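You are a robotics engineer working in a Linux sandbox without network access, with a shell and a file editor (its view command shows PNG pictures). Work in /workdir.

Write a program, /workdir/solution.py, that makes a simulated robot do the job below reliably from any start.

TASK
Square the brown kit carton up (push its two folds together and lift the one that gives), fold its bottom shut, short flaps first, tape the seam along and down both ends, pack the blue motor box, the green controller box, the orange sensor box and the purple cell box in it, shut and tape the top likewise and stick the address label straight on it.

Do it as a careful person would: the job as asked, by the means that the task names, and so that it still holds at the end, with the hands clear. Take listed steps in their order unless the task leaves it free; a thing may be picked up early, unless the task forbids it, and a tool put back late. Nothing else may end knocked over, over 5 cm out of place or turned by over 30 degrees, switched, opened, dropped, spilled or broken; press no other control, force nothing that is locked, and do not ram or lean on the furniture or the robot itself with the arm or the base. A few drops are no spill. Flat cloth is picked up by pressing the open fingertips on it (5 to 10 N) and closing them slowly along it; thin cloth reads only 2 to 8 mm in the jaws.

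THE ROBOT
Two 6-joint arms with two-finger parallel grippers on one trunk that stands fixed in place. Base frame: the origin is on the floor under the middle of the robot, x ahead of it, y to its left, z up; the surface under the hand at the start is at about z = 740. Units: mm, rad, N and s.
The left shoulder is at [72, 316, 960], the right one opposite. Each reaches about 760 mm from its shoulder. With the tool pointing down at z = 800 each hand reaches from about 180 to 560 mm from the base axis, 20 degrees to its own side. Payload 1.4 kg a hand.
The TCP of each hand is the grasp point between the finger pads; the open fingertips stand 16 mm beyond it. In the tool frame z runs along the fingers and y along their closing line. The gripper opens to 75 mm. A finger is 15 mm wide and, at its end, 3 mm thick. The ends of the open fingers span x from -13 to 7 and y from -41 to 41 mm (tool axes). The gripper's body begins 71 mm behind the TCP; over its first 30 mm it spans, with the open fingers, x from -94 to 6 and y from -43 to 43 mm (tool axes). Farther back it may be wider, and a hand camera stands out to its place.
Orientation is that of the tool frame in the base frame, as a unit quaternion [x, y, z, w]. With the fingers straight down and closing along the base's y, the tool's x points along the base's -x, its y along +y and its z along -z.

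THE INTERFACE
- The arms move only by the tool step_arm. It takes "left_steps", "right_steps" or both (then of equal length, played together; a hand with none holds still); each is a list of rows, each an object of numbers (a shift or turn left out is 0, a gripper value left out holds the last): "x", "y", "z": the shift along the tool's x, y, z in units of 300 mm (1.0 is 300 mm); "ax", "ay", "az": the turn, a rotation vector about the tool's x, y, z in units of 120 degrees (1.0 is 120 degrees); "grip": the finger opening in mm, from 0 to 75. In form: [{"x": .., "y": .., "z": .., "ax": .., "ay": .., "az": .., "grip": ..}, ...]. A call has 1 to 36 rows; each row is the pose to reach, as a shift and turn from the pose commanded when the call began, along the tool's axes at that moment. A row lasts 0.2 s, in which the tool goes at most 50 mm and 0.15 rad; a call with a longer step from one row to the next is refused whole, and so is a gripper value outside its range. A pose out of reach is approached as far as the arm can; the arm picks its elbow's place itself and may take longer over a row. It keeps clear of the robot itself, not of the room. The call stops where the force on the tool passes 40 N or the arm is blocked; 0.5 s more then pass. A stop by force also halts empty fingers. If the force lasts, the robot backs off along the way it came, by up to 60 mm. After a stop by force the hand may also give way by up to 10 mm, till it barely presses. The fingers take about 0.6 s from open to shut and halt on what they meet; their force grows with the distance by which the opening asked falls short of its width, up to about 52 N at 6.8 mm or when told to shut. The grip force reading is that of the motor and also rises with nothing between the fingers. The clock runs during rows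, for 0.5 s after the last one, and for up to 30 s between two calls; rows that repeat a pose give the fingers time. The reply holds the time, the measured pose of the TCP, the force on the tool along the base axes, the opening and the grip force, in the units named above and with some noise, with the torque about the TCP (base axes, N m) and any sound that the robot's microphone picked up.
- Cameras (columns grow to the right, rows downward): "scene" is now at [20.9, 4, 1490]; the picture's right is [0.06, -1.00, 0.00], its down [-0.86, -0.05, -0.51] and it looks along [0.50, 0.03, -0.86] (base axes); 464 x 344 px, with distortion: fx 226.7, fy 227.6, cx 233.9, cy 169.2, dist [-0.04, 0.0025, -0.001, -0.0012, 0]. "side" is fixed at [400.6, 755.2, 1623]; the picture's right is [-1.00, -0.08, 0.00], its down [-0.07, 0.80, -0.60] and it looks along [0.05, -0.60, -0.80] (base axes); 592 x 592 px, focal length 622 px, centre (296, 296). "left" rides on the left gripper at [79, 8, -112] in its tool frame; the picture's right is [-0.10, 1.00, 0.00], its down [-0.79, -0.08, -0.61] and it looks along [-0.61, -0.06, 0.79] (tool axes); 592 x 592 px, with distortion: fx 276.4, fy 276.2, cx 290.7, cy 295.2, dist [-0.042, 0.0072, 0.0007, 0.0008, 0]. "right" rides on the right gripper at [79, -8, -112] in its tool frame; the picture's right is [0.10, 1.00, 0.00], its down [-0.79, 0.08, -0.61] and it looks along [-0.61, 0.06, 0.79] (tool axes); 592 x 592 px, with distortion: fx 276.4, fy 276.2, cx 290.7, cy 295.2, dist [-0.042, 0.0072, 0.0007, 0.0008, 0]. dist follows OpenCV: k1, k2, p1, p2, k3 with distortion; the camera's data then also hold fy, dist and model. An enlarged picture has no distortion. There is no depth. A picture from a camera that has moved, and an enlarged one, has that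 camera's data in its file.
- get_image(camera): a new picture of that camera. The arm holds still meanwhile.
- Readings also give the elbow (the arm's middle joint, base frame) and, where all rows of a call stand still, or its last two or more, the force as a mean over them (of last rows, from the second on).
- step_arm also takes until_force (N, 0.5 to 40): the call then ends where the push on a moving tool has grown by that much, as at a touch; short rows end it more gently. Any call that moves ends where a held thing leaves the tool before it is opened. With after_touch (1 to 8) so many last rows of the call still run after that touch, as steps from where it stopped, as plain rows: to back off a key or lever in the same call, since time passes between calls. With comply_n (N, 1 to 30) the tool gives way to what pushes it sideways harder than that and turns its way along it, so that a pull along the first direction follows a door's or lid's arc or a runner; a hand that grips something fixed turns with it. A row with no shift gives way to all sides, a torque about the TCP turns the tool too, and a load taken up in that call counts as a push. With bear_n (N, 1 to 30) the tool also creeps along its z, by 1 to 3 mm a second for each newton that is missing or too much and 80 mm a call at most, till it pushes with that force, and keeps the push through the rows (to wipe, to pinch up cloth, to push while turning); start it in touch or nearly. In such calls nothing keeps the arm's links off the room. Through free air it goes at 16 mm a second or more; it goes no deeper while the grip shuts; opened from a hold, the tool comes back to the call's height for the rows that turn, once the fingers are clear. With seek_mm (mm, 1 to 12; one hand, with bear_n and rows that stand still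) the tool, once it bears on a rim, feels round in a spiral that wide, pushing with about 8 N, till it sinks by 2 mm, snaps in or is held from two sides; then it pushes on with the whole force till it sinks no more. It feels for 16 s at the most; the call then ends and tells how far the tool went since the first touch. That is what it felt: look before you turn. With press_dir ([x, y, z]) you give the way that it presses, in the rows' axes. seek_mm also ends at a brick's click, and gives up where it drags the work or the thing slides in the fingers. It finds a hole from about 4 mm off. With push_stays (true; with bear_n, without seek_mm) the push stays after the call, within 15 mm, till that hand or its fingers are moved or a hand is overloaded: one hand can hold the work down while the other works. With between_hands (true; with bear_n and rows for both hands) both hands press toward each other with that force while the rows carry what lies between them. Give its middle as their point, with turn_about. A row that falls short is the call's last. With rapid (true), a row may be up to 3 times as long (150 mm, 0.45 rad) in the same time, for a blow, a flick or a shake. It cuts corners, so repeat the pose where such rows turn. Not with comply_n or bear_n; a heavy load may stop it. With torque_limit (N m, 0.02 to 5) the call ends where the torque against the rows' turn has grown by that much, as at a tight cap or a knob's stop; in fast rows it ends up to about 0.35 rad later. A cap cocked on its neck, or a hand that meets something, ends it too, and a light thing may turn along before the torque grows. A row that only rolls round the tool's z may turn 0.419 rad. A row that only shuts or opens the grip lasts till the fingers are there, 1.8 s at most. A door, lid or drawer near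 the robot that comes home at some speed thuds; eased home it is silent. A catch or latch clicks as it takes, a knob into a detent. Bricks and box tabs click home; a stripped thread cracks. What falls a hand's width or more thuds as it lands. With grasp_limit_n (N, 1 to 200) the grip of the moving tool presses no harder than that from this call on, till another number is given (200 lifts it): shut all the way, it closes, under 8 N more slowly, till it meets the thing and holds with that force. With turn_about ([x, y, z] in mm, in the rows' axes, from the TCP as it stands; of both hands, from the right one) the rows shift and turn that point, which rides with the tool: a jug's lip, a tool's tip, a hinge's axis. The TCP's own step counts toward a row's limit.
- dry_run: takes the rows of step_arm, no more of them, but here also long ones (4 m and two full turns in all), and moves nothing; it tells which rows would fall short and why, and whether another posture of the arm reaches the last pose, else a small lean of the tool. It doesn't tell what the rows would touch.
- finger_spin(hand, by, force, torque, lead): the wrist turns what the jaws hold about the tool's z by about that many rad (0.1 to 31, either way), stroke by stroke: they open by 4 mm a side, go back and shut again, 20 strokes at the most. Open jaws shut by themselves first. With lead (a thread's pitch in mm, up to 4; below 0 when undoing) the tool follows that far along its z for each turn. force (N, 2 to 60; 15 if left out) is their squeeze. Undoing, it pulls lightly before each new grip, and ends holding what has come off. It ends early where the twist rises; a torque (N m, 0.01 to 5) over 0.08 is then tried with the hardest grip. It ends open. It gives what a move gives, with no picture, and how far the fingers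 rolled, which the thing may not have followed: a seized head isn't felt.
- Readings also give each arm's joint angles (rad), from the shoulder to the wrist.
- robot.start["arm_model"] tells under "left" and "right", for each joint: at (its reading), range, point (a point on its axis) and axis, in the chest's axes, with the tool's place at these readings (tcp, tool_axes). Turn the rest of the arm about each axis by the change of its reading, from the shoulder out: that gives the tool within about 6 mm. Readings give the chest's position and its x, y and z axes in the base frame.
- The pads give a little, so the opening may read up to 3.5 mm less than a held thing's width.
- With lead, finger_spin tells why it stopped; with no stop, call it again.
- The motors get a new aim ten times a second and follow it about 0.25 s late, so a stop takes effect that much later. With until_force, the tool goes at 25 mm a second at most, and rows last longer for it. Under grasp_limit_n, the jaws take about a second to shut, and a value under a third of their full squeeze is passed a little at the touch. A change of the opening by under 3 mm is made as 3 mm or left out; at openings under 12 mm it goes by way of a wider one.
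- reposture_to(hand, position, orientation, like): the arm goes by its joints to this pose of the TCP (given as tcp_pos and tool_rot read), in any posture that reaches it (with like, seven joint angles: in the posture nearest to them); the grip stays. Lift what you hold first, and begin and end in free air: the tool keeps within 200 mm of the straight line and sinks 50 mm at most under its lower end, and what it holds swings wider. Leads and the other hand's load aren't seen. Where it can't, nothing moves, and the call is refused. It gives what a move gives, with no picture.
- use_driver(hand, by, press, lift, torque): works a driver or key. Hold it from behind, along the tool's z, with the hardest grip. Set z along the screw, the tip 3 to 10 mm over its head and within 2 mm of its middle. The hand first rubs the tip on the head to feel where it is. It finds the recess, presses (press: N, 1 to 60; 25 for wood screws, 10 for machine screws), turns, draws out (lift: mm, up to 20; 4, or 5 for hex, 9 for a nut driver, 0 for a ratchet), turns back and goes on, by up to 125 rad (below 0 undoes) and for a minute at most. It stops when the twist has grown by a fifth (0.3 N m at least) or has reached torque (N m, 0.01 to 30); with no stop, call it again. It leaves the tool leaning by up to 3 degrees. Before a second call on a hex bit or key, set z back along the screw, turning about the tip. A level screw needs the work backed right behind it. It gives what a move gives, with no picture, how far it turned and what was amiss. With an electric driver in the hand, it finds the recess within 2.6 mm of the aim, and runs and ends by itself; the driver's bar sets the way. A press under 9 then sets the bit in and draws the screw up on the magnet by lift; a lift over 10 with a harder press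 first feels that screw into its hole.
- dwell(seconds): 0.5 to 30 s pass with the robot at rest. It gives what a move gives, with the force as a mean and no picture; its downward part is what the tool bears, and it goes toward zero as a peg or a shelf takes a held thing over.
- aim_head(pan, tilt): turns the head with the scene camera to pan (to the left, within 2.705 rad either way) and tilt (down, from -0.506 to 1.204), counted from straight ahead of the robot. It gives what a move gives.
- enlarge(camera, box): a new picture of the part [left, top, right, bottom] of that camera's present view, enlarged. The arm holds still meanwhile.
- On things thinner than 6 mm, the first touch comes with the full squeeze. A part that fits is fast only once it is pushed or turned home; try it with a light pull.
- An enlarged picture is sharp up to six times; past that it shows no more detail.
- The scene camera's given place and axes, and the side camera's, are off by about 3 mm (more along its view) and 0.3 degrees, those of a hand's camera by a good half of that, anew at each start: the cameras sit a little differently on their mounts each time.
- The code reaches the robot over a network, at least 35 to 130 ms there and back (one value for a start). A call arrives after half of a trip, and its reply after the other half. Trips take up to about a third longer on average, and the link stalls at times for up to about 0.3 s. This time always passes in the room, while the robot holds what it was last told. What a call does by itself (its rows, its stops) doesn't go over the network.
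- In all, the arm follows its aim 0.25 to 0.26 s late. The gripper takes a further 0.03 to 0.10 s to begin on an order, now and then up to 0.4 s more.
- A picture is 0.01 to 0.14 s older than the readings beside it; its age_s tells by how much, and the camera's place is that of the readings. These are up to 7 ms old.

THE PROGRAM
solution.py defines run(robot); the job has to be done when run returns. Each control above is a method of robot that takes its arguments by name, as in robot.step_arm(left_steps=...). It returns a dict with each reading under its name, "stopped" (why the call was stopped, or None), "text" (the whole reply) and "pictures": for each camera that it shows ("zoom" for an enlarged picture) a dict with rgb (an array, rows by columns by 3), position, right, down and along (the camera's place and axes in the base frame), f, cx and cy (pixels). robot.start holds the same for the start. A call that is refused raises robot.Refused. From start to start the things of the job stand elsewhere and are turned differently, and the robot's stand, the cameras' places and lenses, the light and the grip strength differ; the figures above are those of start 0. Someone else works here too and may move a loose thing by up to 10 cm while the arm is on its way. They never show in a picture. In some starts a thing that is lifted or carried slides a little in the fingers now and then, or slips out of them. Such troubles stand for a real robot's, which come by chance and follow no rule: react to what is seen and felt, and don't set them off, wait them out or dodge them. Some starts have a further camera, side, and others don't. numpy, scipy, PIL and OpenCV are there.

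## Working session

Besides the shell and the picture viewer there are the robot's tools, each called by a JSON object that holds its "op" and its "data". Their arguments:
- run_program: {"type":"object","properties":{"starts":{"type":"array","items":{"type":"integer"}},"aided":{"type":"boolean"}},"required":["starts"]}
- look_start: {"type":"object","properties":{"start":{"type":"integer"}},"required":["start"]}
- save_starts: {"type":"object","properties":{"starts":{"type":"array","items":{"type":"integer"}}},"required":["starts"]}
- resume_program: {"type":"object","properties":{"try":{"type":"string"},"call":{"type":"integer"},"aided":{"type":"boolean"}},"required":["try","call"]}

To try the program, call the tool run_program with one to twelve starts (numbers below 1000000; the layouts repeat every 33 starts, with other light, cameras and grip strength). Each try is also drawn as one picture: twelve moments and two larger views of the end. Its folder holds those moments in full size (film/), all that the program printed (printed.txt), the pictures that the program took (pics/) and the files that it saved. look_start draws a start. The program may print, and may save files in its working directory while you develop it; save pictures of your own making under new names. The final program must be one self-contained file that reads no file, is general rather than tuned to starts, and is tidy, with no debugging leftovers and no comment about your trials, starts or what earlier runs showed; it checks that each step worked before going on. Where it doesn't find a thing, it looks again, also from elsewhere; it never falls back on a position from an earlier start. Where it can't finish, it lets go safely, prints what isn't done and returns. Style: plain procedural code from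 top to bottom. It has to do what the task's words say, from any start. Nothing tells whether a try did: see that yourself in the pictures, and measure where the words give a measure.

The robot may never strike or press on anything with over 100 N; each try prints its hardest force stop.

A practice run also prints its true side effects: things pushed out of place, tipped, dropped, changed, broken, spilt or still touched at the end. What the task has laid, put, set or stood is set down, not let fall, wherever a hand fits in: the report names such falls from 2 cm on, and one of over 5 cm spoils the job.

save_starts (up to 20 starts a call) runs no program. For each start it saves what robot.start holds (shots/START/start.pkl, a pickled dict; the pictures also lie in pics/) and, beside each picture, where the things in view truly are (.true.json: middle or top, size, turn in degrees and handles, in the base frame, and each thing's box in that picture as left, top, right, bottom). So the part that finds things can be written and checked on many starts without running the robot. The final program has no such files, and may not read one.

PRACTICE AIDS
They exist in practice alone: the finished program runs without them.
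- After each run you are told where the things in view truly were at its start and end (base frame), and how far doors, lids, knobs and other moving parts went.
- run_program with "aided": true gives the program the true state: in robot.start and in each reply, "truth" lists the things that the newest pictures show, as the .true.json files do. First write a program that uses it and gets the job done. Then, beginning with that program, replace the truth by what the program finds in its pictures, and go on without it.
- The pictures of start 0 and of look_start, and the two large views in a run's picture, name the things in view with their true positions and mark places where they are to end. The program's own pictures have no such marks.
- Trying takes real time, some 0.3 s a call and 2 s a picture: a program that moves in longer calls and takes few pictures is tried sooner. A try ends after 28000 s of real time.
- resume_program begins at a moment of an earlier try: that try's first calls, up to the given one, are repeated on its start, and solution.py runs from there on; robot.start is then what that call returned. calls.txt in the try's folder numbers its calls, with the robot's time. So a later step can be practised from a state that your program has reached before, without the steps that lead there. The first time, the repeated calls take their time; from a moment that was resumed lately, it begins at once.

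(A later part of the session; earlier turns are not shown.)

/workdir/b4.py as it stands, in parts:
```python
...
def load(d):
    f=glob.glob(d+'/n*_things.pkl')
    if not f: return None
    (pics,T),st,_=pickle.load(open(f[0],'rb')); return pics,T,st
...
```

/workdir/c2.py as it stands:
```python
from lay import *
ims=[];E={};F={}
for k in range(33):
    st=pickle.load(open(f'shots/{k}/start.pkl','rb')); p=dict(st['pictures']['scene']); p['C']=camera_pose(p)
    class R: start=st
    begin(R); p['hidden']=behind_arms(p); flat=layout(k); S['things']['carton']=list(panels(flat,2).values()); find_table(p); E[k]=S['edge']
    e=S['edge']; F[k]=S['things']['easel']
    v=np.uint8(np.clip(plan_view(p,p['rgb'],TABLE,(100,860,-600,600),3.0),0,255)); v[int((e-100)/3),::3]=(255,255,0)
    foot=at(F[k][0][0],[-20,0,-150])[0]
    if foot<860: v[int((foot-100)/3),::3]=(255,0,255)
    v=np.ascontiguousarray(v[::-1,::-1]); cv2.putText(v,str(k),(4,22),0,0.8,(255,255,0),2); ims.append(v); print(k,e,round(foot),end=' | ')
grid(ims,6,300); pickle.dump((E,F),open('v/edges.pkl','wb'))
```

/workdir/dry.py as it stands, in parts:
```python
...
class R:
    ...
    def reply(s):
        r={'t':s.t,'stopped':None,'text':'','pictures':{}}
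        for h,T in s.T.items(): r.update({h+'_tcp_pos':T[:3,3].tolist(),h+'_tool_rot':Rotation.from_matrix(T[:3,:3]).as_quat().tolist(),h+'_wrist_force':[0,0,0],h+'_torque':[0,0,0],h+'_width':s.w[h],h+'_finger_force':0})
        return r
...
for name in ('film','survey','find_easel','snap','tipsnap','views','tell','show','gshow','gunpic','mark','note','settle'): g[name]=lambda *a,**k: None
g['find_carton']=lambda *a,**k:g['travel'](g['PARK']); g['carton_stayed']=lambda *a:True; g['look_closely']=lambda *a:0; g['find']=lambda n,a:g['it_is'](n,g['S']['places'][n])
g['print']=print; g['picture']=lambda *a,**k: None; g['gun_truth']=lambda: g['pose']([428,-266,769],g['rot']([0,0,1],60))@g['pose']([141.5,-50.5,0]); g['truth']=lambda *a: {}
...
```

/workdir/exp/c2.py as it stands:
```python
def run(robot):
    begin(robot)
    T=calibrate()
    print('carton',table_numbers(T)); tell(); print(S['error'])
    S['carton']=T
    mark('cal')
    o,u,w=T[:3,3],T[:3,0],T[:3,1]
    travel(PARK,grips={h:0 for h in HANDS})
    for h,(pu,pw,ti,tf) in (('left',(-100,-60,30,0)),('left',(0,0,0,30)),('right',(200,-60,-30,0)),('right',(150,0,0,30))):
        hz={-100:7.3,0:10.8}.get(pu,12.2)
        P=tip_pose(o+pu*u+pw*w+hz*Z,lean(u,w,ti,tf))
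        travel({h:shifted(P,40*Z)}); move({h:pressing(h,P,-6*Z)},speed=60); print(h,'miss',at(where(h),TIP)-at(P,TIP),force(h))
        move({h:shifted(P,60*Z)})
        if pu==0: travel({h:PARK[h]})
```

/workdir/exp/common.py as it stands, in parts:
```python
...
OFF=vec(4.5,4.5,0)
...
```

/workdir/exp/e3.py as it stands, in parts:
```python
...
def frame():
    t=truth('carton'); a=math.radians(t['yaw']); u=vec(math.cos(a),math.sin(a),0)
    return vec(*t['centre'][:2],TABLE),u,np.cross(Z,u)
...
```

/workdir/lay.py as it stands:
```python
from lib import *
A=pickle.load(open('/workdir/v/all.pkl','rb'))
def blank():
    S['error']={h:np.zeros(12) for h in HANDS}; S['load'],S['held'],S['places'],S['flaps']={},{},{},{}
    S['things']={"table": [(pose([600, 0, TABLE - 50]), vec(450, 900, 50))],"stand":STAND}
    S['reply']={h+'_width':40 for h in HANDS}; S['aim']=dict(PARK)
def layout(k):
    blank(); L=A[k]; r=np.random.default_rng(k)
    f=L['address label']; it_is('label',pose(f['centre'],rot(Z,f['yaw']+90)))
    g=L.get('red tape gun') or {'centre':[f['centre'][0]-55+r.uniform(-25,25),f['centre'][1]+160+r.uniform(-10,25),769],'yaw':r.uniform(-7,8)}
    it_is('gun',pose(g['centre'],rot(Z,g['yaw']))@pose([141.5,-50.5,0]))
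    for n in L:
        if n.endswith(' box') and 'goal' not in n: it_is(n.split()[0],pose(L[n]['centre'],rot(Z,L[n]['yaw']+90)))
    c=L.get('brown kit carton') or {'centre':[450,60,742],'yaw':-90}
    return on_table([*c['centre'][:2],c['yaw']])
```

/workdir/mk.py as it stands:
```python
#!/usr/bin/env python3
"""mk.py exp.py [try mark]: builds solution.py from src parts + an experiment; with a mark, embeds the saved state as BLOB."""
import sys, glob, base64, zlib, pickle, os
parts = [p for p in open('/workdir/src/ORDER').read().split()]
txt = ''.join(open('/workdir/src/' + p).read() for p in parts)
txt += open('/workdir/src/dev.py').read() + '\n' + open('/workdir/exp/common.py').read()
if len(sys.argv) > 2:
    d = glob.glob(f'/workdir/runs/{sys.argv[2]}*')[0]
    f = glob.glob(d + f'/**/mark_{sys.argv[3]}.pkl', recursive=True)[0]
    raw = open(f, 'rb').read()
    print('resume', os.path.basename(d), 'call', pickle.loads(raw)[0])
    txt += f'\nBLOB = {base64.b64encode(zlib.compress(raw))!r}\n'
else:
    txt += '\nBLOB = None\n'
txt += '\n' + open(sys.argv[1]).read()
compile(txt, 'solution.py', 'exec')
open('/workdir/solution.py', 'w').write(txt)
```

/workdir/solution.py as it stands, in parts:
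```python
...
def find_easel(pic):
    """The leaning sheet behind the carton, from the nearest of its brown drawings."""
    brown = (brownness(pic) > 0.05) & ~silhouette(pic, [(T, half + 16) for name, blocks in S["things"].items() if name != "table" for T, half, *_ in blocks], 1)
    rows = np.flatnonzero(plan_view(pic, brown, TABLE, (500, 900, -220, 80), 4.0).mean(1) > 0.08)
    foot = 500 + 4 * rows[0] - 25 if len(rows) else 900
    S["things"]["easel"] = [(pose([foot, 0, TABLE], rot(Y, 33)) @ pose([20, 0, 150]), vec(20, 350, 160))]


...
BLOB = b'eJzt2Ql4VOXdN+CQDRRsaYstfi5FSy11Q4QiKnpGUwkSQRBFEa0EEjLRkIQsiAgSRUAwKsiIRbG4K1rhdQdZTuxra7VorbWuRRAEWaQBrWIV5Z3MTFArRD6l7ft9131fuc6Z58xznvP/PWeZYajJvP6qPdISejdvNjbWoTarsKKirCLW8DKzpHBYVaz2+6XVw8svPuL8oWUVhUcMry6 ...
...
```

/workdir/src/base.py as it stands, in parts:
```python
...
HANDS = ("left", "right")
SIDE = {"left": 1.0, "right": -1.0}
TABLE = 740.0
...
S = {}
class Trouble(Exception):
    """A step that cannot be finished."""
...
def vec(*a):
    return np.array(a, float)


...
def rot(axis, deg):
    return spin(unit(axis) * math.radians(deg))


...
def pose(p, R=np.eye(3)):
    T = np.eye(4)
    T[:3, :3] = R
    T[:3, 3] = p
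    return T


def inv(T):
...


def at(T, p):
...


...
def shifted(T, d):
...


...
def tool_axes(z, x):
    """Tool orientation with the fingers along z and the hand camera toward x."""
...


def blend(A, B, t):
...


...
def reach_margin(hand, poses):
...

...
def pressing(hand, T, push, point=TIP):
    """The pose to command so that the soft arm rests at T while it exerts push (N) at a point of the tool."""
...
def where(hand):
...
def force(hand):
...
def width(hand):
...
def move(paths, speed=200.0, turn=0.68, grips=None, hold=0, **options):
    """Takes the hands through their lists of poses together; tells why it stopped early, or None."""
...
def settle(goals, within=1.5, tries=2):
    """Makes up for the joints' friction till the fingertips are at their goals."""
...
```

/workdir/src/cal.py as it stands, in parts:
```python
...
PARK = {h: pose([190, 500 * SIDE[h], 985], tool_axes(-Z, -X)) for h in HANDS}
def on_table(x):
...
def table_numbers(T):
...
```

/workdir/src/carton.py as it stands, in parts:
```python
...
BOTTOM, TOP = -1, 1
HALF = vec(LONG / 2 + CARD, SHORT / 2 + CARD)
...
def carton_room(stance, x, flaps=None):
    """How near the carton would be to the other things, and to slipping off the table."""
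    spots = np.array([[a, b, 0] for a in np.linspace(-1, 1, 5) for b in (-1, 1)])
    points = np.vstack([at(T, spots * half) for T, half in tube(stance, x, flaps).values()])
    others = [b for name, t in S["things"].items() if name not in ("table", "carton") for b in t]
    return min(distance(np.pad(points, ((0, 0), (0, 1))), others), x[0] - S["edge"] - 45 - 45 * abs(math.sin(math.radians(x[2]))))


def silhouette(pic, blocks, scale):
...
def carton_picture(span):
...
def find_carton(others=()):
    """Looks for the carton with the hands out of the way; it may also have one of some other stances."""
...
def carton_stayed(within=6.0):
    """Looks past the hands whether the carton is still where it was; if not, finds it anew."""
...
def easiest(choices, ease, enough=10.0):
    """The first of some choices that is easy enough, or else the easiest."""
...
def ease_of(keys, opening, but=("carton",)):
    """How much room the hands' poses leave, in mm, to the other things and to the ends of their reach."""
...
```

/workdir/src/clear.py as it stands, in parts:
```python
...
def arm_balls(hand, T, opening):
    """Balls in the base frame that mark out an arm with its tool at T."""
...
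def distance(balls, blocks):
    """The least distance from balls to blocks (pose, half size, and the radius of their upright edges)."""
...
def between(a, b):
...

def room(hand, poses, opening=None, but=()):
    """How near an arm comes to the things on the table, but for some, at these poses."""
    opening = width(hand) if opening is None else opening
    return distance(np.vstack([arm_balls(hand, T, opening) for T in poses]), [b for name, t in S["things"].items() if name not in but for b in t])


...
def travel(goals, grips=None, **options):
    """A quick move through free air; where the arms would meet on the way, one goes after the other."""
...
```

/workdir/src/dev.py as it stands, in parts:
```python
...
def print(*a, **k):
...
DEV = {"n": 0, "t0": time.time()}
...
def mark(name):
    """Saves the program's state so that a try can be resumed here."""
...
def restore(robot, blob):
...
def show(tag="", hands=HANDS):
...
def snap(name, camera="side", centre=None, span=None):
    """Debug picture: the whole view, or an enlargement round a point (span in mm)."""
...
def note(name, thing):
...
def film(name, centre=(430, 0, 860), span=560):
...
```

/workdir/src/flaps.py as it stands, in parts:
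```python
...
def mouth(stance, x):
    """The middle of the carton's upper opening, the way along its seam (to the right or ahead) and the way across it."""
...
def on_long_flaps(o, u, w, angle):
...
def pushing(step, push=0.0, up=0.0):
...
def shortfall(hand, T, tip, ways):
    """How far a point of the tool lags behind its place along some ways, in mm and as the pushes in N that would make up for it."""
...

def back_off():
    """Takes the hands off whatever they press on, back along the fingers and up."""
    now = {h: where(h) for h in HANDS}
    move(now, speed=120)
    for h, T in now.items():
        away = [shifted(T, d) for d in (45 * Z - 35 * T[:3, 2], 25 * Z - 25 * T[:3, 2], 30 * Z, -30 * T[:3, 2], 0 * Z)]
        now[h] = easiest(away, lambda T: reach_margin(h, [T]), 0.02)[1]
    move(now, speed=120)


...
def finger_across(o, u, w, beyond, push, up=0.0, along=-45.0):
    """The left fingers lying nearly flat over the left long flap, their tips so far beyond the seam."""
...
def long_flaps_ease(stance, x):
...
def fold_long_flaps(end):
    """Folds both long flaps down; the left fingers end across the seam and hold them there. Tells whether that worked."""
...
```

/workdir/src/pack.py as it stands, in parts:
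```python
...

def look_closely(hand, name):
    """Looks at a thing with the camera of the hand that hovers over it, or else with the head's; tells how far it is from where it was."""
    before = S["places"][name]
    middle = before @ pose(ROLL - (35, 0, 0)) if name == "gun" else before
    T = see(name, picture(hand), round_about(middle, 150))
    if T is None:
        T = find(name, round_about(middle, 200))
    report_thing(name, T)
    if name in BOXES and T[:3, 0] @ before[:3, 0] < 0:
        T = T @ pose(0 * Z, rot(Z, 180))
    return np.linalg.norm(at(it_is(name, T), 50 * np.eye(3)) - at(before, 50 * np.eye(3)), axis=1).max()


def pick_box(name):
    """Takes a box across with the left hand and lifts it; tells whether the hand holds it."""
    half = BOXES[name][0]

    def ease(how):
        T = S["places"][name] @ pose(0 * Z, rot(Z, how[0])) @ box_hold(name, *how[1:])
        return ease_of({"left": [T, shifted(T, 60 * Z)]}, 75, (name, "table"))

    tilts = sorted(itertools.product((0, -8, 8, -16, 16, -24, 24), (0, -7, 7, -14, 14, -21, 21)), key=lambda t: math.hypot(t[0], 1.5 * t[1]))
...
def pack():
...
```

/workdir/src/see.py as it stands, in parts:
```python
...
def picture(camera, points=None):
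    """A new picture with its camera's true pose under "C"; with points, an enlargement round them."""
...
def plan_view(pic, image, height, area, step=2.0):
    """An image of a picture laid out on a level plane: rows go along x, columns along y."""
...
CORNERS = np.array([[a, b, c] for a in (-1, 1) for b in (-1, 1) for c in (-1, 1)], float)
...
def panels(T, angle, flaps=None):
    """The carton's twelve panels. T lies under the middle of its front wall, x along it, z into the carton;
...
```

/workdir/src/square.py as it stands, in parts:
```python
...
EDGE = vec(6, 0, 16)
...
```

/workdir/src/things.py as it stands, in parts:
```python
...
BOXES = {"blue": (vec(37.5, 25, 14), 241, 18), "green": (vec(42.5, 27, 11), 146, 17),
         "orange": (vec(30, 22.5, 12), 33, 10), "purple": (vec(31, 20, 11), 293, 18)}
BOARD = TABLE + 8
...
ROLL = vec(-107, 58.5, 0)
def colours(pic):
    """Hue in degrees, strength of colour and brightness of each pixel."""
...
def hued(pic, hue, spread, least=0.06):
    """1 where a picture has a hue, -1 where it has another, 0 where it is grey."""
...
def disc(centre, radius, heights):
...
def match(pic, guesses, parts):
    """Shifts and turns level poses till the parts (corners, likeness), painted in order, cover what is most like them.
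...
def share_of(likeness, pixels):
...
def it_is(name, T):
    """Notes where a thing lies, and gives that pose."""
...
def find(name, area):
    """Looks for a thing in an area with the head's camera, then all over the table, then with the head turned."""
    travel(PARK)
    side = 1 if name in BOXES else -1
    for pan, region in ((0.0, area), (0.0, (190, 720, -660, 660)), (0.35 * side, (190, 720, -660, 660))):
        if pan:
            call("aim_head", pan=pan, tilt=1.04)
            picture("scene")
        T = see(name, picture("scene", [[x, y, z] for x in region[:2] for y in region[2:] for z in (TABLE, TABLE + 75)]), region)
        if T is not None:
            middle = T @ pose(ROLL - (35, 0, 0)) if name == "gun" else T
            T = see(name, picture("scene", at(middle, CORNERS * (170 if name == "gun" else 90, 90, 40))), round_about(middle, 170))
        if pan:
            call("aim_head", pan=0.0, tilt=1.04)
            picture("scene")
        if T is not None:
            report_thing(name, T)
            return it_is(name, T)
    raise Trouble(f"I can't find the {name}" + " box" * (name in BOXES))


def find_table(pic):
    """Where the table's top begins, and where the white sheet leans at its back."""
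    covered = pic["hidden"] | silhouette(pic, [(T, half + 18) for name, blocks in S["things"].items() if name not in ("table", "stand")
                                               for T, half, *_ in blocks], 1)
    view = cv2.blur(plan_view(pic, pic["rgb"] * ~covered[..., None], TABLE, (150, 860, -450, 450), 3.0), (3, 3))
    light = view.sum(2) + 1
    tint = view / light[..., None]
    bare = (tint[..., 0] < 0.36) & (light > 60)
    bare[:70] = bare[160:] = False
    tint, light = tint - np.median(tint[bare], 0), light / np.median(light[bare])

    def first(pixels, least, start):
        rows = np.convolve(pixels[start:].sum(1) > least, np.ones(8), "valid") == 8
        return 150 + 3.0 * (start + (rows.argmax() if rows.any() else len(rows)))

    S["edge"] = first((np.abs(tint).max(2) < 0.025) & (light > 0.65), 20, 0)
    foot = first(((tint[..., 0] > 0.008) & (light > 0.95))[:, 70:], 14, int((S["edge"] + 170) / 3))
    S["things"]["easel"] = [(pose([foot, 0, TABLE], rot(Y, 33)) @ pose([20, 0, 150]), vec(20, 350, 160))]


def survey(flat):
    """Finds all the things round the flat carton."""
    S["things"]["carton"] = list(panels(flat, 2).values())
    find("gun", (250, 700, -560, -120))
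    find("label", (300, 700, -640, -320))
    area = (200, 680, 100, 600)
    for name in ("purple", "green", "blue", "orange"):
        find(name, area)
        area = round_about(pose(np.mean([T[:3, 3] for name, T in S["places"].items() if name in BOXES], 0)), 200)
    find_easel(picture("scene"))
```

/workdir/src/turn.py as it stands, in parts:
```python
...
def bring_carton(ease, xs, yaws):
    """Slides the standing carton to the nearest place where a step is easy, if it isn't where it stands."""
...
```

View /workdir/v/a.png

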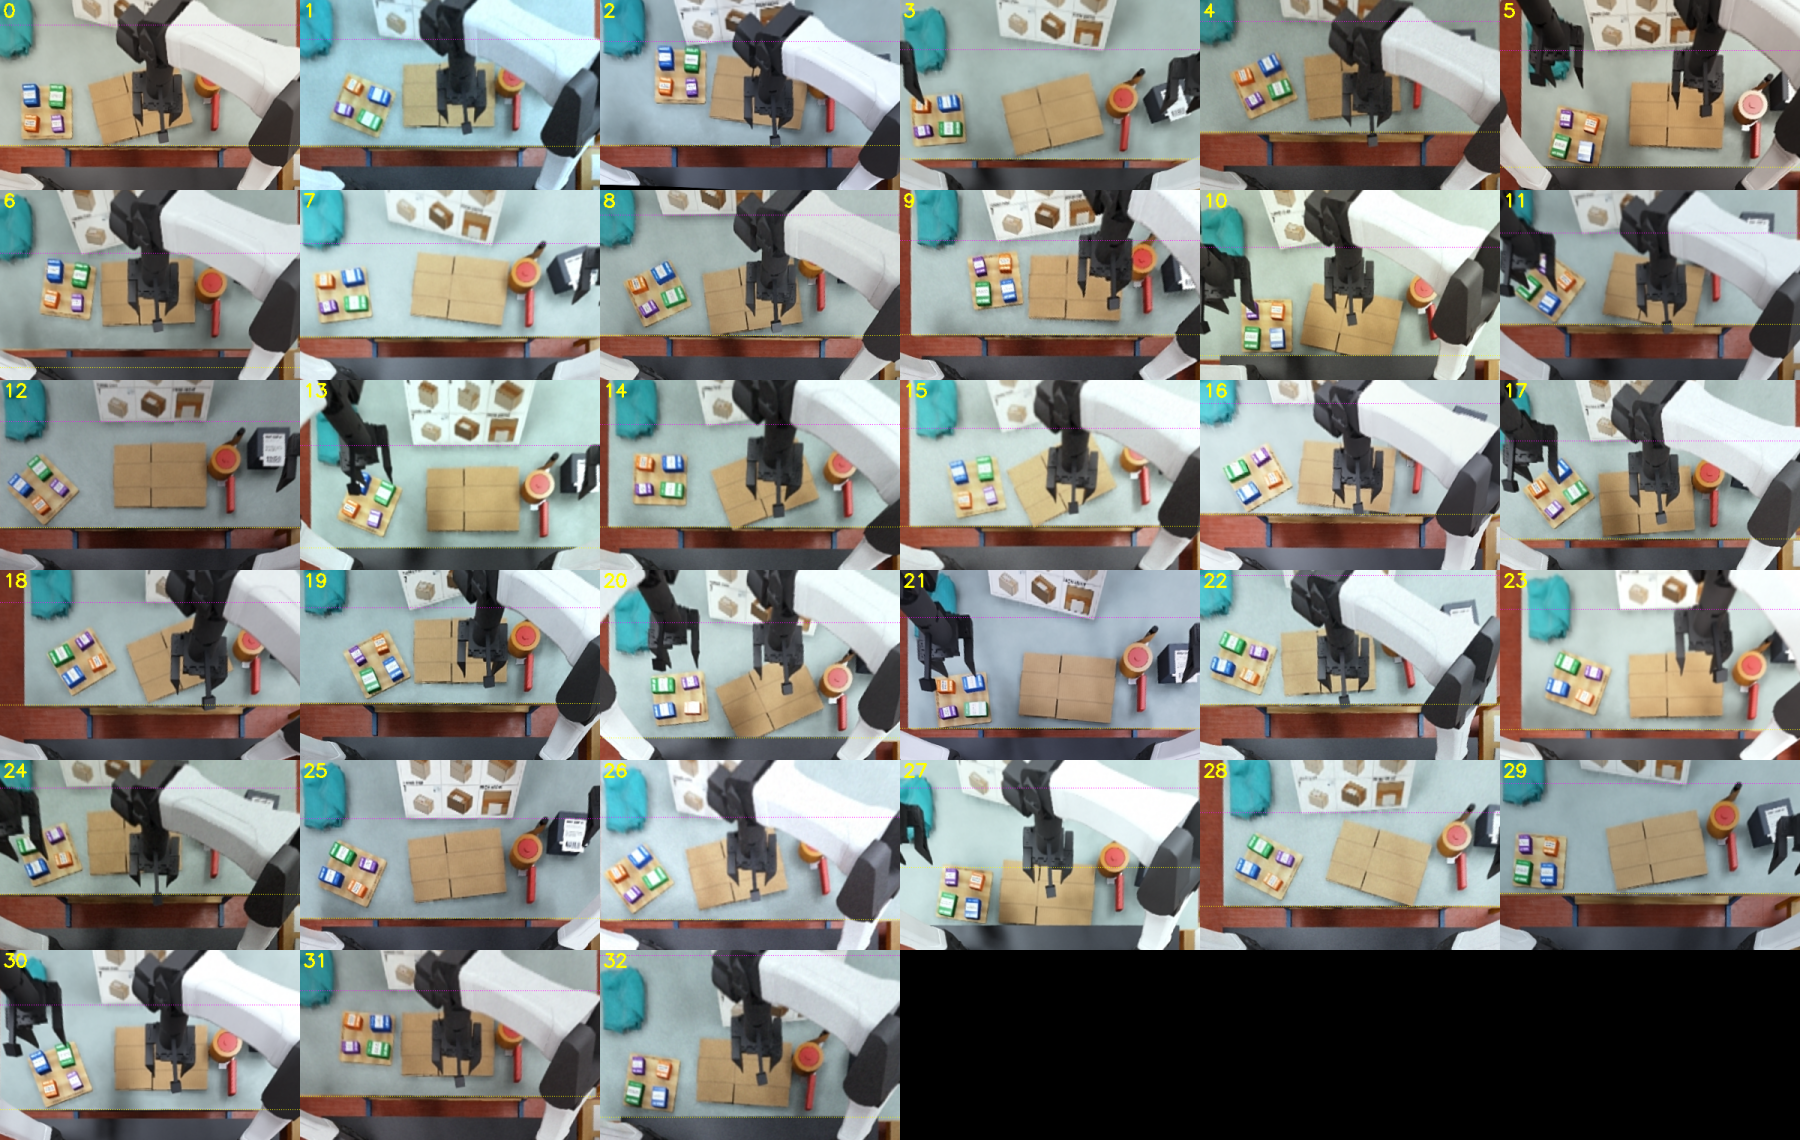

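```bash
cd /workdir && python3 - <<'E'
s=open('src/things.py').read()
a=s.index('def find_table(pic):'); b=s.index('def survey(flat):')
s=s[:a]+'''def find_table(pic):
    """Where the table's top begins, and where the white sheet leans at its back."""
    area = (195, 860, -500, 500)
    things = [(T, half + 18) for name, blocks in S["things"].items() if name not in ("table", "stand") for T, half, *_ in blocks]
    free = plan_view(pic, ~(pic["hidden"] | silhouette(pic, things, 1)), TABLE, area, 3.0) > 0.9
    view = cv2.blur(plan_view(pic, pic["rgb"], TABLE, area, 3.0), (3, 3))
    light = view.sum(2) + 1
    tint = view / light[..., None]
    bare = free & (tint[..., 0] < 0.36)
    bare[:55] = bare[145:] = False
    tint, light = tint - np.median(tint[bare], 0), light / np.median(light[bare])

    def first(pixels, start):
        rows = np.convolve(pixels[start:].sum(1) > 14, np.ones(8), "valid") == 8
        return area[0] + 3.0 * (start + (rows.argmax() if rows.any() else len(rows)))

    S["edge"] = first((np.abs(tint).max(2) < 0.025) & (light > 0.65), 0)
    foot = first((free & (tint[..., 0] > 0.008) & (light > 0.95))[:, 85:], int((S["edge"] + 320 - area[0]) / 3))
    S["things"]["easel"] = [(pose([foot, 0, TABLE], rot(Y, 33)) @ pose([20, 0, 150]), vec(20, 350, 160))]


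def note_board():
    """The board that the boxes lie on, from their places."""
    places = np.array([S["places"][name] for name in BOXES])
    turn = np.angle(np.sum((places[:, 0, 0] + 1j * places[:, 1, 0]) ** 4), deg=True) / 4
    S["things"]["board"] = [(on_table([*places[:, :2, 3].mean(0), turn]), vec(110, 110, BOARD - TABLE))]


'''+s[b:]
s=s.replace('''    find_easel(picture("scene"))''','''    note_board()
    find_table(picture("scene"))''')
s=s.replace('''    travel(PARK)
    side = 1 if name in BOXES else -1
''','''    hand = "left" if name in BOXES else "right"
    travel({hand: PARK[hand]})
''').replace("(0.35 * side, (190","(0.35 * SIDE[hand], (190")
s=s.replace('''    S["things"]["carton"] = list(panels(flat, 2).values())
''','''    S["things"]["carton"] = list(panels(flat, 2).values())
    travel(PARK)
''')
open('src/things.py','w').write(s)

s=open('src/pack.py').read()
a=s.index('def look_closely'); b=s.index('def pick_box')
lc=s[a:b]; s=s[:a]+s[b:]
open('src/pack.py','w').write(s)
t=open('src/things.py').read()
t=t.replace('def find_table(pic):',lc+'def find_table(pic):')
open('src/things.py','w').write(t)
E
python3 c2.py; echo
cat > src/tape.py <<'E'


# ---------------------------------------------------------------- the tape gun

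GUN_HOLD = pose([-196, 33.5, -4], tool_axes(vec(0.2, 0, -0.98), X))
GUN_BALLS = np.array([[0, 0, z, 14] for z in (-13, 13)] + [[x, 33.5, 0, 18] for x in (-235, -260, -285)] + [[-32, 14, 0, 28]]
                     + [[-107 + 28 * math.cos(a), 58.5 + 28 * math.sin(a), z, 27] for a in range(6) for z in (-5, 5)], float)
ROLLER, HANDLE = 12.0, 22.0


def gun_ease(ways, hold):
    """How much room the gun, and the hand that holds it so, have at some poses."""
    balls = np.vstack([np.column_stack([at(G, GUN_BALLS[:, :3]), GUN_BALLS[:, 3]]) for G in ways])
    but = ("gun", "table", "carton")
    return min(distance(balls, blocks_but(but)), ease_of({"right": [G @ hold for G in ways]}, 40, but))


def carry_hold(ways):
    """A hold from above, the other way round than for taping, that the arm can keep through these poses of the gun."""
    holds = [pose([-190, 33.5, -4], rot(Y, -lean) @ tool_axes(-Z, -X)) for lean in (0, 12, -12, 24)]
    return easiest(holds, lambda hold: gun_ease(ways, hold), 8)


def gun_way(A, B):
    """Poses of the gun on a low way from one place to another, round the feeder."""
    A, B = (G @ pose(ROLL) for G in (A, B))
    ways = []
    for t, turn, ahead in itertools.product((0.5, 0.2, 0.8), (0.5, 0.2, 0.8), (0, -30, -60)):
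        middle = pose(blend(A, B, t)[:3, 3] + ahead * X, blend(A, B, turn)[:3, :3])
        ways.append([shifted(blend(P, Q, k), 24 * Z) @ pose(-ROLL) for P, Q in ((A, middle), (middle, B)) for k in (0, 0.33, 0.67, 1)])
    return easiest(ways, lambda way: carry_hold(way)[0], 8)


def gun_rest():
    """A place for the gun well out of the carton's way, and turned so that the hand can take it the way it tapes."""
    x, y, z = at(S["places"]["gun"], ROLL)
    places = [pose([S["edge"] + ahead, y - aside, z], rot(Z, yaw)) @ pose(-ROLL)
              for aside in (100, 70, 40, 10, -20, -50) for ahead in (65, 45, 90, 120) for yaw in (60, 48, 72, 84)]

    def ease(G):
        lying = min(gun_ease([G, shifted(G, 60 * Z)], GUN_HOLD), carry_hold([G])[0])
        return lying if lying < 10 else min(lying, gun_way(S["places"]["gun"], G)[0] + 4)

    return easiest(places, ease)[1]


def take_gun(hold):
    """Grips the gun's handle; gives the tool's pose in the gun's frame, or None if the gun has been moved or was missed."""
    travel({"right": shifted(S["places"]["gun"] @ hold, 60 * Z)}, grips={"right": 50}, hold=1)
    if look_closely("right", "gun") > 18:
        return None
    T = S["places"]["gun"] @ hold
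    move({"right": [shifted(T, 35 * Z), T]}, speed=100)
    settle({"right": T}); show('at gun',['right'])
    if where("right")[2, 3] < T[2, 3] + 8:
        move({}, grips={"right": 0}, grasp_limit_n=200); show('gripped',['right'])
    if not has_gun():
        move({}, grips={"right": 50})
        move({"right": shifted(T, 60 * Z)})
        return None
    hold = inv(S["places"]["gun"]) @ where("right")
    hold[1, 3] = GUN_HOLD[1, 3]
    del S["things"]["gun"]
    holding("right", inv(hold), GUN_BALLS, 4.4, (-112, 42, -3))
    return hold


def has_gun():
    return abs(width("right") - HANDLE) < 4


def lay_gun(G, hold):
    """Lowers the gun onto the table and lets go of it."""
    if has_gun():
        move({"right": shifted(G @ hold, 1 * Z)}, speed=70)
        settle({"right": G @ hold}, 2.5, 1); show('laid',['right'])
    S["load"], S["held"] = {}, {}
    move({}, grips={"right": 50})
    move({"right": shifted(G @ hold, 60 * Z)})
    it_is("gun", G)


def bring_gun(goal):
    """Carries the gun to a place on the table, just clear of the top."""
    for _ in range(5):
        way = gun_way(S["places"]["gun"], goal)[1]
        hold = take_gun(carry_hold(way)[1])
        if hold is None:
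            continue
        move({"right": [G @ hold for G in way]}, speed=130)
        lay_gun(goal, hold)
        if look_closely("right", "gun") < 18:
            return
    raise Trouble("I can't move the tape gun")


def hold_seen(hold):
    """The tool's pose in the gun's frame as the hand's camera shows it; the gun may have slid between the jaws."""
    pic, jaws = picture("right"), where("right") @ pose(0 * Z, rot(X, 90))
    note('inhand', (pic, hold, where('right')))
    gun, red = inv(jaws) @ where("right") @ inv(hold), hued(pic, 1, 10, 0.1)
    red -= 0.3 * (1 - np.abs(red)) * np.clip(colours(pic)[2] / 60 - 1, 0, 1)
    T, core = match(pic, [jaws], [(at(gun, CORNERS * (64.5, 10, 15.5) + (-234.5, 33.5, 0)), red), (at(gun, disc(ROLL, 36.5, [27.5])), red)])
    print('in hand', table_numbers(inv(jaws) @ T), share_of(red, core))
    return inv(T @ gun) @ where("right") if share_of(red, core) > 0.3 else hold


# ---------------------------------------------------------------- taping

END = HALF[0] + ROLLER
DOWN = -67.0


def gun_on(o, u, w, along, up, lean):
    """The gun's pose with its roller so far toward the robot from the seam's middle and so high, and its handle leaning back."""
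    x = -(rot(w, -lean) @ Z)
    return pose(o - along * u + (2 + up) * Z, np.column_stack([x, np.cross(-w, x), -w]))


def sealing_ease(stance, x):
    o, u, w = mouth(stance, x)
    stops = ((-END - 28, -45, 3, 0), (-END, DOWN, 3, 6), (-END, 20, 7, 0), (END + 14, 14, 47, 0), (END, DOWN, 47, -6), (END + 45, -50, 25, 0))
    ways = [gun_on(o, u, w, *stop[:3]) for stop in stops]
    pressed = [pressing("right", G @ GUN_HOLD, -stop[3] * u + 4 * Z, inv(GUN_HOLD)[:3, 3]) for G, stop in zip(ways, stops)]
    return min(long_flaps_ease(stance, x), gun_ease(ways, GUN_HOLD), 120 * reach_margin("right", pressed))


def tape_seam(hold):
    """Rolls tape up the far end, along the seam and down the near end, and cuts it, while the left fingers hold the carton down."""
    o, u, w = mouth(*S["carton"])
    axes, trim, finger = np.column_stack([-u, -w, Z]), np.zeros(3), where("left")

    def roll(stops, free=(), within=6.0, speed=70):
        """Goes by stops (along, up, lean, push along, push up), and makes up for what the roller lags on the free axes."""
        for _ in range(3):
            tools = [gun_on(o, u, w, *s[:3]) @ hold for s in stops]
            if move({"right": [pressing("right", T, axes @ (trim + (s[3], 0, s[4])), inv(hold)[:3, 3]) for T, s in zip(tools, stops)],
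                     "left": [pressing("left", finger, 0.5 * s[3] * u - 24 * Z, EDGE) for s in stops]}, speed=speed, turn=0.5):
                raise Trouble("the tape gun was held up")
            if not has_gun():
                raise Trouble("the tape gun has slipped out of the hand")
            stops = stops[-1:]
            G=where('right')@inv(hold); print(f"[{DEV['n']}] {np.array(stops[0])} at {(G[:3,3]-o-2*Z)@axes} lean {math.degrees(math.atan2(G[:3,0]@u,-G[2,0])):.0f} roll {math.degrees(math.asin(G[2,2])):.0f} trim {trim} F {force('right')@axes} L {(at(where('left'),EDGE)-o-2*Z)@axes} apart {between(*(arm_balls(h,where(h),width(h)) for h in HANDS)):.0f}",[l for l in S['reply']['text'].split('\n') if 'hear' in l])
            if not free:
                break
            lag, need = shortfall("right", tools[-1], inv(hold)[:3, 3], axes[:, free].T)
            trim[list(free)] = np.clip(trim[list(free)] + 0.7 * need, -2.5, 2.5)
            if np.abs(lag).max() < within:
                break

    travel({"right": shifted(gun_on(o, u, w, -END - 30, -20, 3) @ hold, -60 * w)}, hold=2)
    seen = hold_seen(hold)
    for press in (6, 8, 8):
        S["heard"] = ""
        roll([(-END - 28, -45, 3, 0, 0), (-END - 14, DOWN, 3, 0, 0)], (1, 2), speed=120)
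        roll([(-END, DOWN, 3, 0, 0), (-END, DOWN, 3, press, 0)])
        roll([(-END, -18, 3, press, 0.8)], (1, 2), 10)
        if "rip" in S["heard"]:
            break
    roll([(-END, -8, 4, 2, 0.8), (-END + 3, 20, 7, 0.8, 0.8), (-END + 26, 20, 10, 0.8, 0)], (0, 1, 2), 9)
    trim[2] = 0
    roll([(-END + 26, ROLLER, 10, 0.8, -8)], (0, 1), 10)
    roll([(-30, ROLLER, 10, 0.8, -8)], (0, 1), 10); film('mid',o,400)
    finger = finger_across(o, u, w, -48, 0, along=10)
    move({"left": [where("left"), shifted(where("left"), 18 * Z), shifted(finger, 18 * Z), finger]}, speed=120)
    finger = where("left")
    roll([(-30, ROLLER, 10, 0.8, -8)])
    roll([(50, ROLLER, 15, 0.8, -8), (END - 32, ROLLER, 30, 0.8, -7)], (0, 1), 10)
    roll([(END - 24, ROLLER, 35, 0.5, -2), (END - 14, ROLLER + 6, 40, 0.5, 0), (END + 14, ROLLER + 2, 47, 0.5, 0), (END + 14, -22, 47, 0, -0.5)], (0, 1, 2), 8)
    trim[0] = 0
    roll([(END, -22, 47, 0, 0), (END, -22, 47, -6, 0)])
    roll([(END, DOWN, 47, -6, -0.8)], (1, 2), 10); film('down',o-END*u,400)
    S["heard"] = ""
    for lean in (25, 18, 12):
        roll([(END + 8, DOWN, lean, -4, -0.8)])
        if "snap" in S["heard"]:
            break
    trim[:] = 0
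    roll([(END + 8, DOWN, 25, 0, 0), (END + 45, -50, 25, 0, 0), (END + 45, 40, 20, 0, 0)], speed=120); film('off',o,400)


def seal(end):
    """Folds the long flaps and tapes them down. Tells whether it got so far."""
    stance = S["carton"][0]
    for _ in range(4):
        bring_carton(lambda x: sealing_ease(stance, x), (405, 390, 420, 375, 435), (-27, -20, -35))
        travel(pushing(on_long_flaps(*mouth(*S["carton"]), -28), 0, 40), grips={"left": 0, "right": 70})
        if carton_stayed():
            break
    if not fold_long_flaps(end):
        return False
    mark('long%d' % end)
    for _ in range(4):
        hold = take_gun(GUN_HOLD)
        if hold is not None:
            break
    else:
        raise Trouble("I can't take the tape gun")
    rest = S["places"]["gun"]
    move({"right": shifted(rest @ hold, 70 * Z)}, speed=100)
    tape_seam(hold)
    back_off(["left"])
    travel({"left": PARK["left"], "right": shifted(rest @ hold, 70 * Z)})
    lay_gun(rest, hold)
    find_carton()
    return True
E
python3 - <<'E'
import os
os.chdir('/workdir')
s=open('src/clear.py').read()
s=s.replace('''def room(hand, poses''','''def blocks_but(names):
    return [block for name, blocks in S["things"].items() if name not in names for block in blocks]


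def holding(hand, T, balls, weight=0.0, centre=(0, 0, 0)):
    """Notes that a hand carries a thing, which lies at T in the tool's frame."""
    S["held"][hand] = np.column_stack([at(T, balls[:, :3]), balls[:, 3]])
    S["load"][hand] = weight, at(T, centre)


def room(hand, poses''').replace('''[b for name, t in S["things"].items() if name not in but for b in t])''','blocks_but(but))')
open('src/clear.py','w').write(s)
s=open('src/carton.py').read()
s=s.replace('''    others = [b for name, t in S["things"].items() if name not in ("table", "carton") for b in t]
    return min(distance(np.pad(points, ((0, 0), (0, 1))), others), x''','''    free = distance(np.pad(points, ((0, 0), (0, 1))), blocks_but(("table", "carton")))
    return min(free, x''')
open('src/carton.py','w').write(s)
s=open('src/flaps.py').read()
s=s.replace('''def back_off():''','def back_off(hands=HANDS):').replace('now = {h: where(h) for h in HANDS}\n    move(now','now = {h: where(h) for h in hands}\n    move(now')
open('src/flaps.py','w').write(s)
s=open('src/things.py').read()
s=s.replace('''[(T, half + 18) for name, blocks in S["things"].items() if name not in ("table", "stand") for T, half, *_ in blocks]''','''[(T, half + 18) for T, half, *_ in blocks_but(("table", "stand"))]''')
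open('src/things.py','w').write(s)
s=open('lay.py').read()
s=s.replace("""    c=L.get('brown""","""    note_board()
    if os.path.exists('/workdir/v/edges.pkl'):
        E,F=pickle.load(open('/workdir/v/edges.pkl','rb')); S['edge']=E[k]; S['things']['easel']=F[k]
        foot=at(F[k][0][0],[-20,0,-150])[0]
        if foot>E[k]+440: S['things']['easel']=[(shifted(F[k][0][0],(E[k]+400-foot)*X),F[k][0][1])]
    c=L.get('brown""")
open('lay.py','w').write(s)
E
cat > c3.py <<'E'
from lay import *
import time
R={}
for k in range(33):
    flat=layout(k); t=time.time(); H=S['places']['gun']; G=gun_rest(); sc,way=gun_way(H,G); back=gun_way(G,H)[0]
    left=lambda G: max(at(G,ROLL)[1]+55,G[1,3]+12)
    print(k,'edge',S['edge'],'home roll',at(H,ROLL)[:2].round(),'rest',table_numbers(G@pose(ROLL)).round(),'feeder',table_numbers(S['places']['label']).round(),'gain %.0f'%(left(H)-left(G)),'ease %.0f way %.0f back %.0f'%(gun_ease([G,shifted(G,60*Z)],GUN_HOLD),sc,back),'%.1fs'%(time.time()-t)); R[k]=G
pickle.dump(R,open('v/rest.pkl','wb'))
E
python3 c3.py
```

```text
0 276.0 762 | 1 195.0 705 | 2 279.0 696 | 3 225.0 663 | 4 333.0 780 | 5 195.0 660 | 6 195.0 612 | 7 273.0 648 | 8 276.0 762 | 9 282.0 660 | 10 195.0 633 | 11 324.0 690 | 12 270.0 696 | 13 195.0 600 | 14 273.0 684 | 15 195.0 669 | 16 195.0 768 | 17 225.0 618 | 18 318.0 732 | 19 195.0 711 | 20 195.0 648 | 21 228.0 675 | 22 195.0 840 | 23 195.0 702 | 24 324.0 753 | 25 228.0 627 | 26 195.0 633 | 27 195.0 696 | 28 276.0 651 | 29 327.0 768 | 30 222.0 642 | 31 195.0 699 | 32 195.0 840 | 
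0 edge 276.0 home roll [ 550. -227.] rest [ 341. -327.   60.] feeder [ 563. -391.  -10.] gain 80 ease 25 way 16 back 16 0.1s
1 edge 195.0 home roll [ 515. -241.] rest [ 240. -221.   72.] feeder [ 529. -417.   14.] gain -61 ease 8 way -13 back -13 79.4s
2 edge 279.0 home roll [ 510. -289.] rest [ 344. -389.   60.] feeder [ 497. -458.    6.] gain 80 ease 25 way 13 back 13 0.2s
3 edge 225.0 home roll [ 440. -282.] rest [ 290. -382.   60.] feeder [ 411. -463.   19.] gain 80 ease 25 way 14 back 14 0.2s
4 edge 333.0 home roll [ 581. -211.] rest [ 398. -311.   60.] feeder [ 581. -391.    3.] gain 80 ease 25 way 25 back 25 0.2s
5 edge 195.0 home roll [ 435. -349.] rest [ 260. -449.   60.] feeder [ 440. -536.    2.] gain 80 ease 25 way 25 back 25 0.2s
6 edge 195.0 home roll [ 452. -233.] rest [ 260. -333.   60.] feeder [ 492. -395.  -21.] gain 80 ease 25 way 15 back 15 0.2s
7 edge 273.0 home roll [ 493. -288.] rest [ 338. -388.   60.] feeder [ 482. -470.   19.] gain 80 ease 25 way 19 back 19 0.2s
8 edge 276.0 home roll [ 484. -212.] rest [ 341. -312.   60.] feeder [ 513. -403.    3.] gain 80 ease 25 way 25 back 25 0.2s
9 edge 282.0 home roll [ 474. -344.] rest [ 347. -444.   60.] feeder [ 476. -513.    8.] gain 80 ease 25 way 11 back 11 0.2s
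10 edge 195.0 home roll [ 461. -291.] rest [ 260. -391.   60.] feeder [ 460. -459.    2.] gain 80 ease 25 way 22 back 22 0.2s
11 edge 324.0 home roll [ 579. -210.] rest [ 389. -310.   60.] feeder [ 618. -387.   -3.] gain 80 ease 25 way 10 back 10 0.2s
12 edge 270.0 home roll [ 510. -287.] rest [ 335. -387.   60.] feeder [ 529. -450.    0.] gain 80 ease 25 way 20 back 20 0.2s
13 edge 195.0 home roll [ 410. -337.] rest [ 260. -437.   60.] feeder [ 429. -500.    0.] gain 80 ease 25 way 18 back 18 0.2s
14 edge 273.0 home roll [ 509. -333.] rest [ 338. -433.   60.] feeder [ 514. -506.   -5.] gain 80 ease 25 way 23 back 23 0.1s
15 edge 195.0 home roll [ 491. -309.] rest [ 260. -409.   60.] feeder [ 502. -494.    2.] gain 80 ease 25 way 15 back 15 0.1s
16 edge 195.0 home roll [ 572. -228.] rest [ 240. -238.   72.] feeder [ 589. -398.  -17.] gain -31 ease 8 way -39 back -39 86.9s
17 edge 225.0 home roll [ 440. -225.] rest [ 290. -325.   60.] feeder [ 443. -389.  -12.] gain 80 ease 25 way 15 back 15 0.1s
18 edge 318.0 home roll [ 497. -362.] rest [ 383. -462.   60.] feeder [ 522. -543.  -12.] gain 80 ease 25 way 23 back 23 0.1s
19 edge 195.0 home roll [ 551. -283.] rest [ 260. -293.   60.] feeder [ 598. -442.  -19.] gain -10 ease 10 way -23 back -23 88.4s
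20 edge 195.0 home roll [ 435. -319.] rest [ 260. -419.   60.] feeder [ 466. -490.   -3.] gain 80 ease 25 way 25 back 25 0.1s
21 edge 228.0 home roll [ 472. -334.] rest [ 293. -434.   60.] feeder [ 428. -495.    2.] gain 80 ease 23 way 12 back 12 0.3s
22 edge 195.0 home roll [ 554. -249.] rest [ 240. -319.   60.] feeder [ 581. -411.    9.] gain 50 ease 9 way -28 back -28 81.6s
23 edge 195.0 home roll [ 505. -364.] rest [ 260. -464.   60.] feeder [ 515. -541.    0.] gain 80 ease 25 way 25 back 25 0.1s
24 edge 324.0 home roll [ 568. -234.] rest [ 389. -334.   60.] feeder [ 581. -399.  -12.] gain 80 ease 25 way 19 back 19 0.1s
25 edge 228.0 home roll [ 466. -285.] rest [ 293. -385.   60.] feeder [ 501. -439.   -4.] gain 80 ease 25 way 11 back 11 0.1s
26 edge 195.0 home roll [ 423. -293.] rest [ 260. -393.   60.] feeder [ 443. -456.   -6.] gain 80 ease 25 way 17 back 17 0.1s
27 edge 195.0 home roll [ 348. -229.] rest [ 240. -329.   60.] feeder [ 358. -395.  -13.] gain 80 ease 11 way 9 back 9 2.2s
28 edge 276.0 home roll [ 516. -401.] rest [ 341. -501.   60.] feeder [ 531. -556.   -4.] gain 80 ease 25 way 16 back 16 0.1s
29 edge 327.0 home roll [ 587. -279.] rest [ 392. -379.   60.] feeder [ 540. -463.   14.] gain 80 ease 25 way 10 back 10 0.1s
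30 edge 222.0 home roll [ 446. -280.] rest [ 287. -380.   60.] feeder [ 479. -450.    0.] gain 80 ease 25 way 25 back 25 0.1s
31 edge 195.0 home roll [ 510. -237.] rest [ 315. -217.   48.] feeder [ 529. -400.    0.] gain -20 ease 10 way -11 back -11 80.5s
32 edge 195.0 home roll [ 397. -222.] rest [ 260. -322.   60.] feeder [ 364. -448.   -7.] gain 80 ease 24 way 21 back 21 0.2s
```

```bash
cd /workdir && python3 - <<'E'
s=open('src/things.py').read()
s=s.replace('''    free = plan_view(pic, ~(pic["hidden"] | silhouette(pic, things, 1)), TABLE, area, 3.0) > 0.9
    view = cv2.blur(plan_view(pic, pic["rgb"], TABLE, area, 3.0), (3, 3))
''','''    free = plan_view(pic, ~silhouette(pic, things, 1), TABLE, area, 3.0) > 0.9
    view = cv2.blur(plan_view(pic, pic["rgb"] * ~pic["hidden"][..., None], TABLE, area, 3.0), (3, 3))
''').replace("area = (195, 860, -500, 500)","area = (195, 860, -450, 450)").replace("bare = free & (tint[..., 0] < 0.36)","bare = free & (tint[..., 0] < 0.36) & (light > 60)").replace("[:, 85:]","[:, 70:]")
s=s.replace("def first(pixels, start):","def first(pixels, least, start):").replace(".sum(1) > 14,",".sum(1) > least,").replace("(light > 0.65), 0)","(light > 0.65), 30, 0)").replace("[:, 70:], int(","[:, 70:], 14, int(")
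open('src/things.py','w').write(s)
s=open('src/tape.py').read()
a=s.index('    def ease(G):\n        lying'); b=s.index('def take_gun')
s=s[:a]+'''    def ease(G):
        return min(gun_ease([G, shifted(G, 60 * Z)], GUN_HOLD), carry_hold([G])[0])

    roomy = list(itertools.islice((G for G in places if ease(G) > 10), 8)) or [easiest(places, ease)[1]]
    return easiest(roomy, lambda G: gun_way(S["places"]["gun"], G)[0], 6)[1]


'''+s[b:]
open('src/tape.py','w').write(s)
E
python3 c2.py; echo; python3 c3.py | awk '{print $1,$3,$(NF-8),$(NF-7),$(NF-5),$(NF-3),$(NF-1),$NF}' | tr '\n' '|'
```

```text
0 279.0 840 | 1 276.0 840 | 2 279.0 840 | 3 225.0 840 | 4 333.0 840 | 5 195.0 840 | 6 225.0 840 | 7 273.0 840 | 8 279.0 840 | 9 282.0 840 | 10 201.0 840 | 11 324.0 840 | 12 270.0 840 | 13 195.0 840 | 14 273.0 840 | 15 276.0 840 | 16 324.0 840 | 17 225.0 840 | 18 321.0 840 | 19 327.0 840 | 20 195.0 840 | 21 228.0 840 | 22 324.0 840 | 23 225.0 840 | 24 324.0 840 | 25 228.0 840 | 26 222.0 840 | 27 198.0 840 | 28 276.0 840 | 29 327.0 840 | 30 222.0 840 | 31 276.0 840 | 32 195.0 840 | 
0 279.0 gain 80 25 15 15 0.2s|1 276.0 gain 80 25 23 23 0.2s|2 279.0 gain 80 25 13 13 0.2s|3 225.0 gain 80 25 14 14 0.3s|4 333.0 gain 80 25 25 25 0.2s|5 195.0 gain 80 25 25 25 0.2s|6 225.0 gain 80 25 14 14 0.2s|7 273.0 gain 80 25 19 19 0.2s|8 279.0 gain 80 25 25 25 0.2s|9 282.0 gain 80 25 11 11 0.3s|10 201.0 gain 80 25 21 21 0.2s|11 324.0 gain 80 25 25 25 0.2s|12 270.0 gain 80 25 20 20 0.2s|13 195.0 gain 80 25 18 18 0.2s|14 273.0 gain 80 25 23 23 0.2s|15 276.0 gain 80 25 25 25 0.2s|16 324.0 gain 80 25 20 20 0.2s|17 225.0 gain 80 25 15 15 0.2s|18 321.0 gain 80 25 22 22 0.2s|19 327.0 gain 80 25 11 11 0.2s|20 195.0 gain 80 25 25 25 0.2s|21 228.0 gain 80 23 12 12 0.5s|22 324.0 gain 80 25 6 6 3.3s|23 225.0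 gain 80 25 25 25 0.2s|24 324.0 gain 80 25 19 19 0.2s|25 228.0 gain 80 25 11 11 0.2s|26 222.0 gain 80 25 16 16 0.2s|27 198.0 gain 80 14 9 9 2.9s|28 276.0 gain 80 25 16 16 0.2s|29 327.0 gain 80 25 10 10 0.2s|30 222.0 gain 80 25 25 25 0.2s|31 276.0 gain 80 25 19 19 0.2s|32 195.0 gain 80 24 21 21 0.4s|
```

```bash
cd /workdir && sed -n '/^def find_table/,/^def note_board/p' src/things.py; cat c2.py | head -8
```

```text
def find_table(pic):
    """Where the table's top begins, and where the white sheet leans at its back."""
    area = (195, 860, -450, 450)
    things = [(T, half + 18) for T, half, *_ in blocks_but(("table", "stand"))]
    free = plan_view(pic, ~silhouette(pic, things, 1), TABLE, area, 3.0) > 0.9
    view = cv2.blur(plan_view(pic, pic["rgb"] * ~pic["hidden"][..., None], TABLE, area, 3.0), (3, 3))
    light = view.sum(2) + 1
    tint = view / light[..., None]
    bare = free & (tint[..., 0] < 0.36) & (light > 60)
    bare[:55] = bare[145:] = False
    tint, light = tint - np.median(tint[bare], 0), light / np.median(light[bare])

    def first(pixels, least, start):
        rows = np.convolve(pixels[start:].sum(1) > least, np.ones(8), "valid") == 8
        return area[0] + 3.0 * (start + (rows.argmax() if rows.any() else len(rows)))

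    S["edge"] = first((np.abs(tint).max(2) < 0.025) & (light > 0.65), 30, 0)
    foot = first((free & (tint[..., 0] > 0.008) & (light > 0.95))[:, 70:], 14, int((S["edge"] + 320 - area[0]) / 3))
    S["things"]["easel"] = [(pose([foot, 0, TABLE], rot(Y, 33)) @ pose([20, 0, 150]), vec(20, 350, 160))]


def note_board():
from lay import *
ims=[];E={};F={}
for k in range(33):
    st=pickle.load(open(f'shots/{k}/start.pkl','rb')); p=dict(st['pictures']['scene']); p['C']=camera_pose(p)
    class R: start=st
    begin(R); p['hidden']=behind_arms(p); flat=layout(k); S['things']['carton']=list(panels(flat,2).values()); find_table(p); E[k]=S['edge']
    e=S['edge']; F[k]=S['things']['easel']
    v=np.uint8(np.clip(plan_view(p,p['rgb'],TABLE,(100,860,-600,600),3.0),0,255)); v[int((e-100)/3),::3]=(255,255,0)
```

```bash
cd /workdir && rm v/edges.pkl && python3 c2.py; echo; cat > exp/x1.py <<'E'
def run(robot):
    restore(robot,BLOB); DEV['film']=True
    S['home']=pose(vec(476,-295,769)+OFF)@pose([141.5,-50.5,0])
    S['things']['board']=[(on_table([425,425,45]),vec(110,110,8))]
    pic=picture('scene')
    if pic: find_table(pic); print('edge',S['edge'],S['things']['easel'][0][0][:3,3])
    G=S['places']['gun']; S['places']['gun']=S['home']; rest=gun_rest(); S['places']['gun']=G
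    bring_gun(rest); film('rest',(400,-300,800)); mark('rest')
    print('sealed',seal(TOP)); mark('sealed')
    o,u,w=mouth(*S['carton']); 
    if pic: note('taped',carton_picture(230)); snap('top','scene',o,380); snap('top','side',o,380)
    bring_gun(S['home']); film('home',(400,-300,800)); travel(PARK); mark('home')
E
sed -i "s/g\['look_closely'\]=lambda \*a:0;/g['look_closely']=lambda *a:0; g['hold_seen']=lambda h:h;/; s/'text':''/'text':'heard: rip snap'/" dry.py
./mk.py exp/x1.py 078 short && ./dry.py | cut -c1-200 | grep -v '^\[' 
```

```text
0 279.0 762 | 1 276.0 705 | 2 279.0 699 | 3 225.0 663 | 4 333.0 780 | 5 195.0 660 | 6 225.0 612 | 7 273.0 648 | 8 279.0 762 | 9 282.0 660 | 10 201.0 633 | 11 324.0 690 | 12 270.0 696 | 13 195.0 600 | 14 273.0 684 | 15 276.0 669 | 16 324.0 768 | 17 225.0 618 | 18 321.0 732 | 19 327.0 711 | 20 195.0 651 | 21 228.0 675 | 22 324.0 840 | 23 225.0 705 | 24 324.0 750 | 25 228.0 627 | 26 222.0 633 | 27 198.0 699 | 28 276.0 651 | 29 327.0 768 | 30 222.0 645 | 31 276.0 702 | 32 195.0 840 | 
resume 078_start45 call 383
bring [ 407.1   90.4 -104.1   86.6] [420.  120.  -27.   86.6] 1.6667730951193107
slide [ 407.1   90.4 -104.1   86.6] [420.  120.  -27.   86.6] left [-1, -1, 40] 25.0
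sealed True
dry ok, t 123
```

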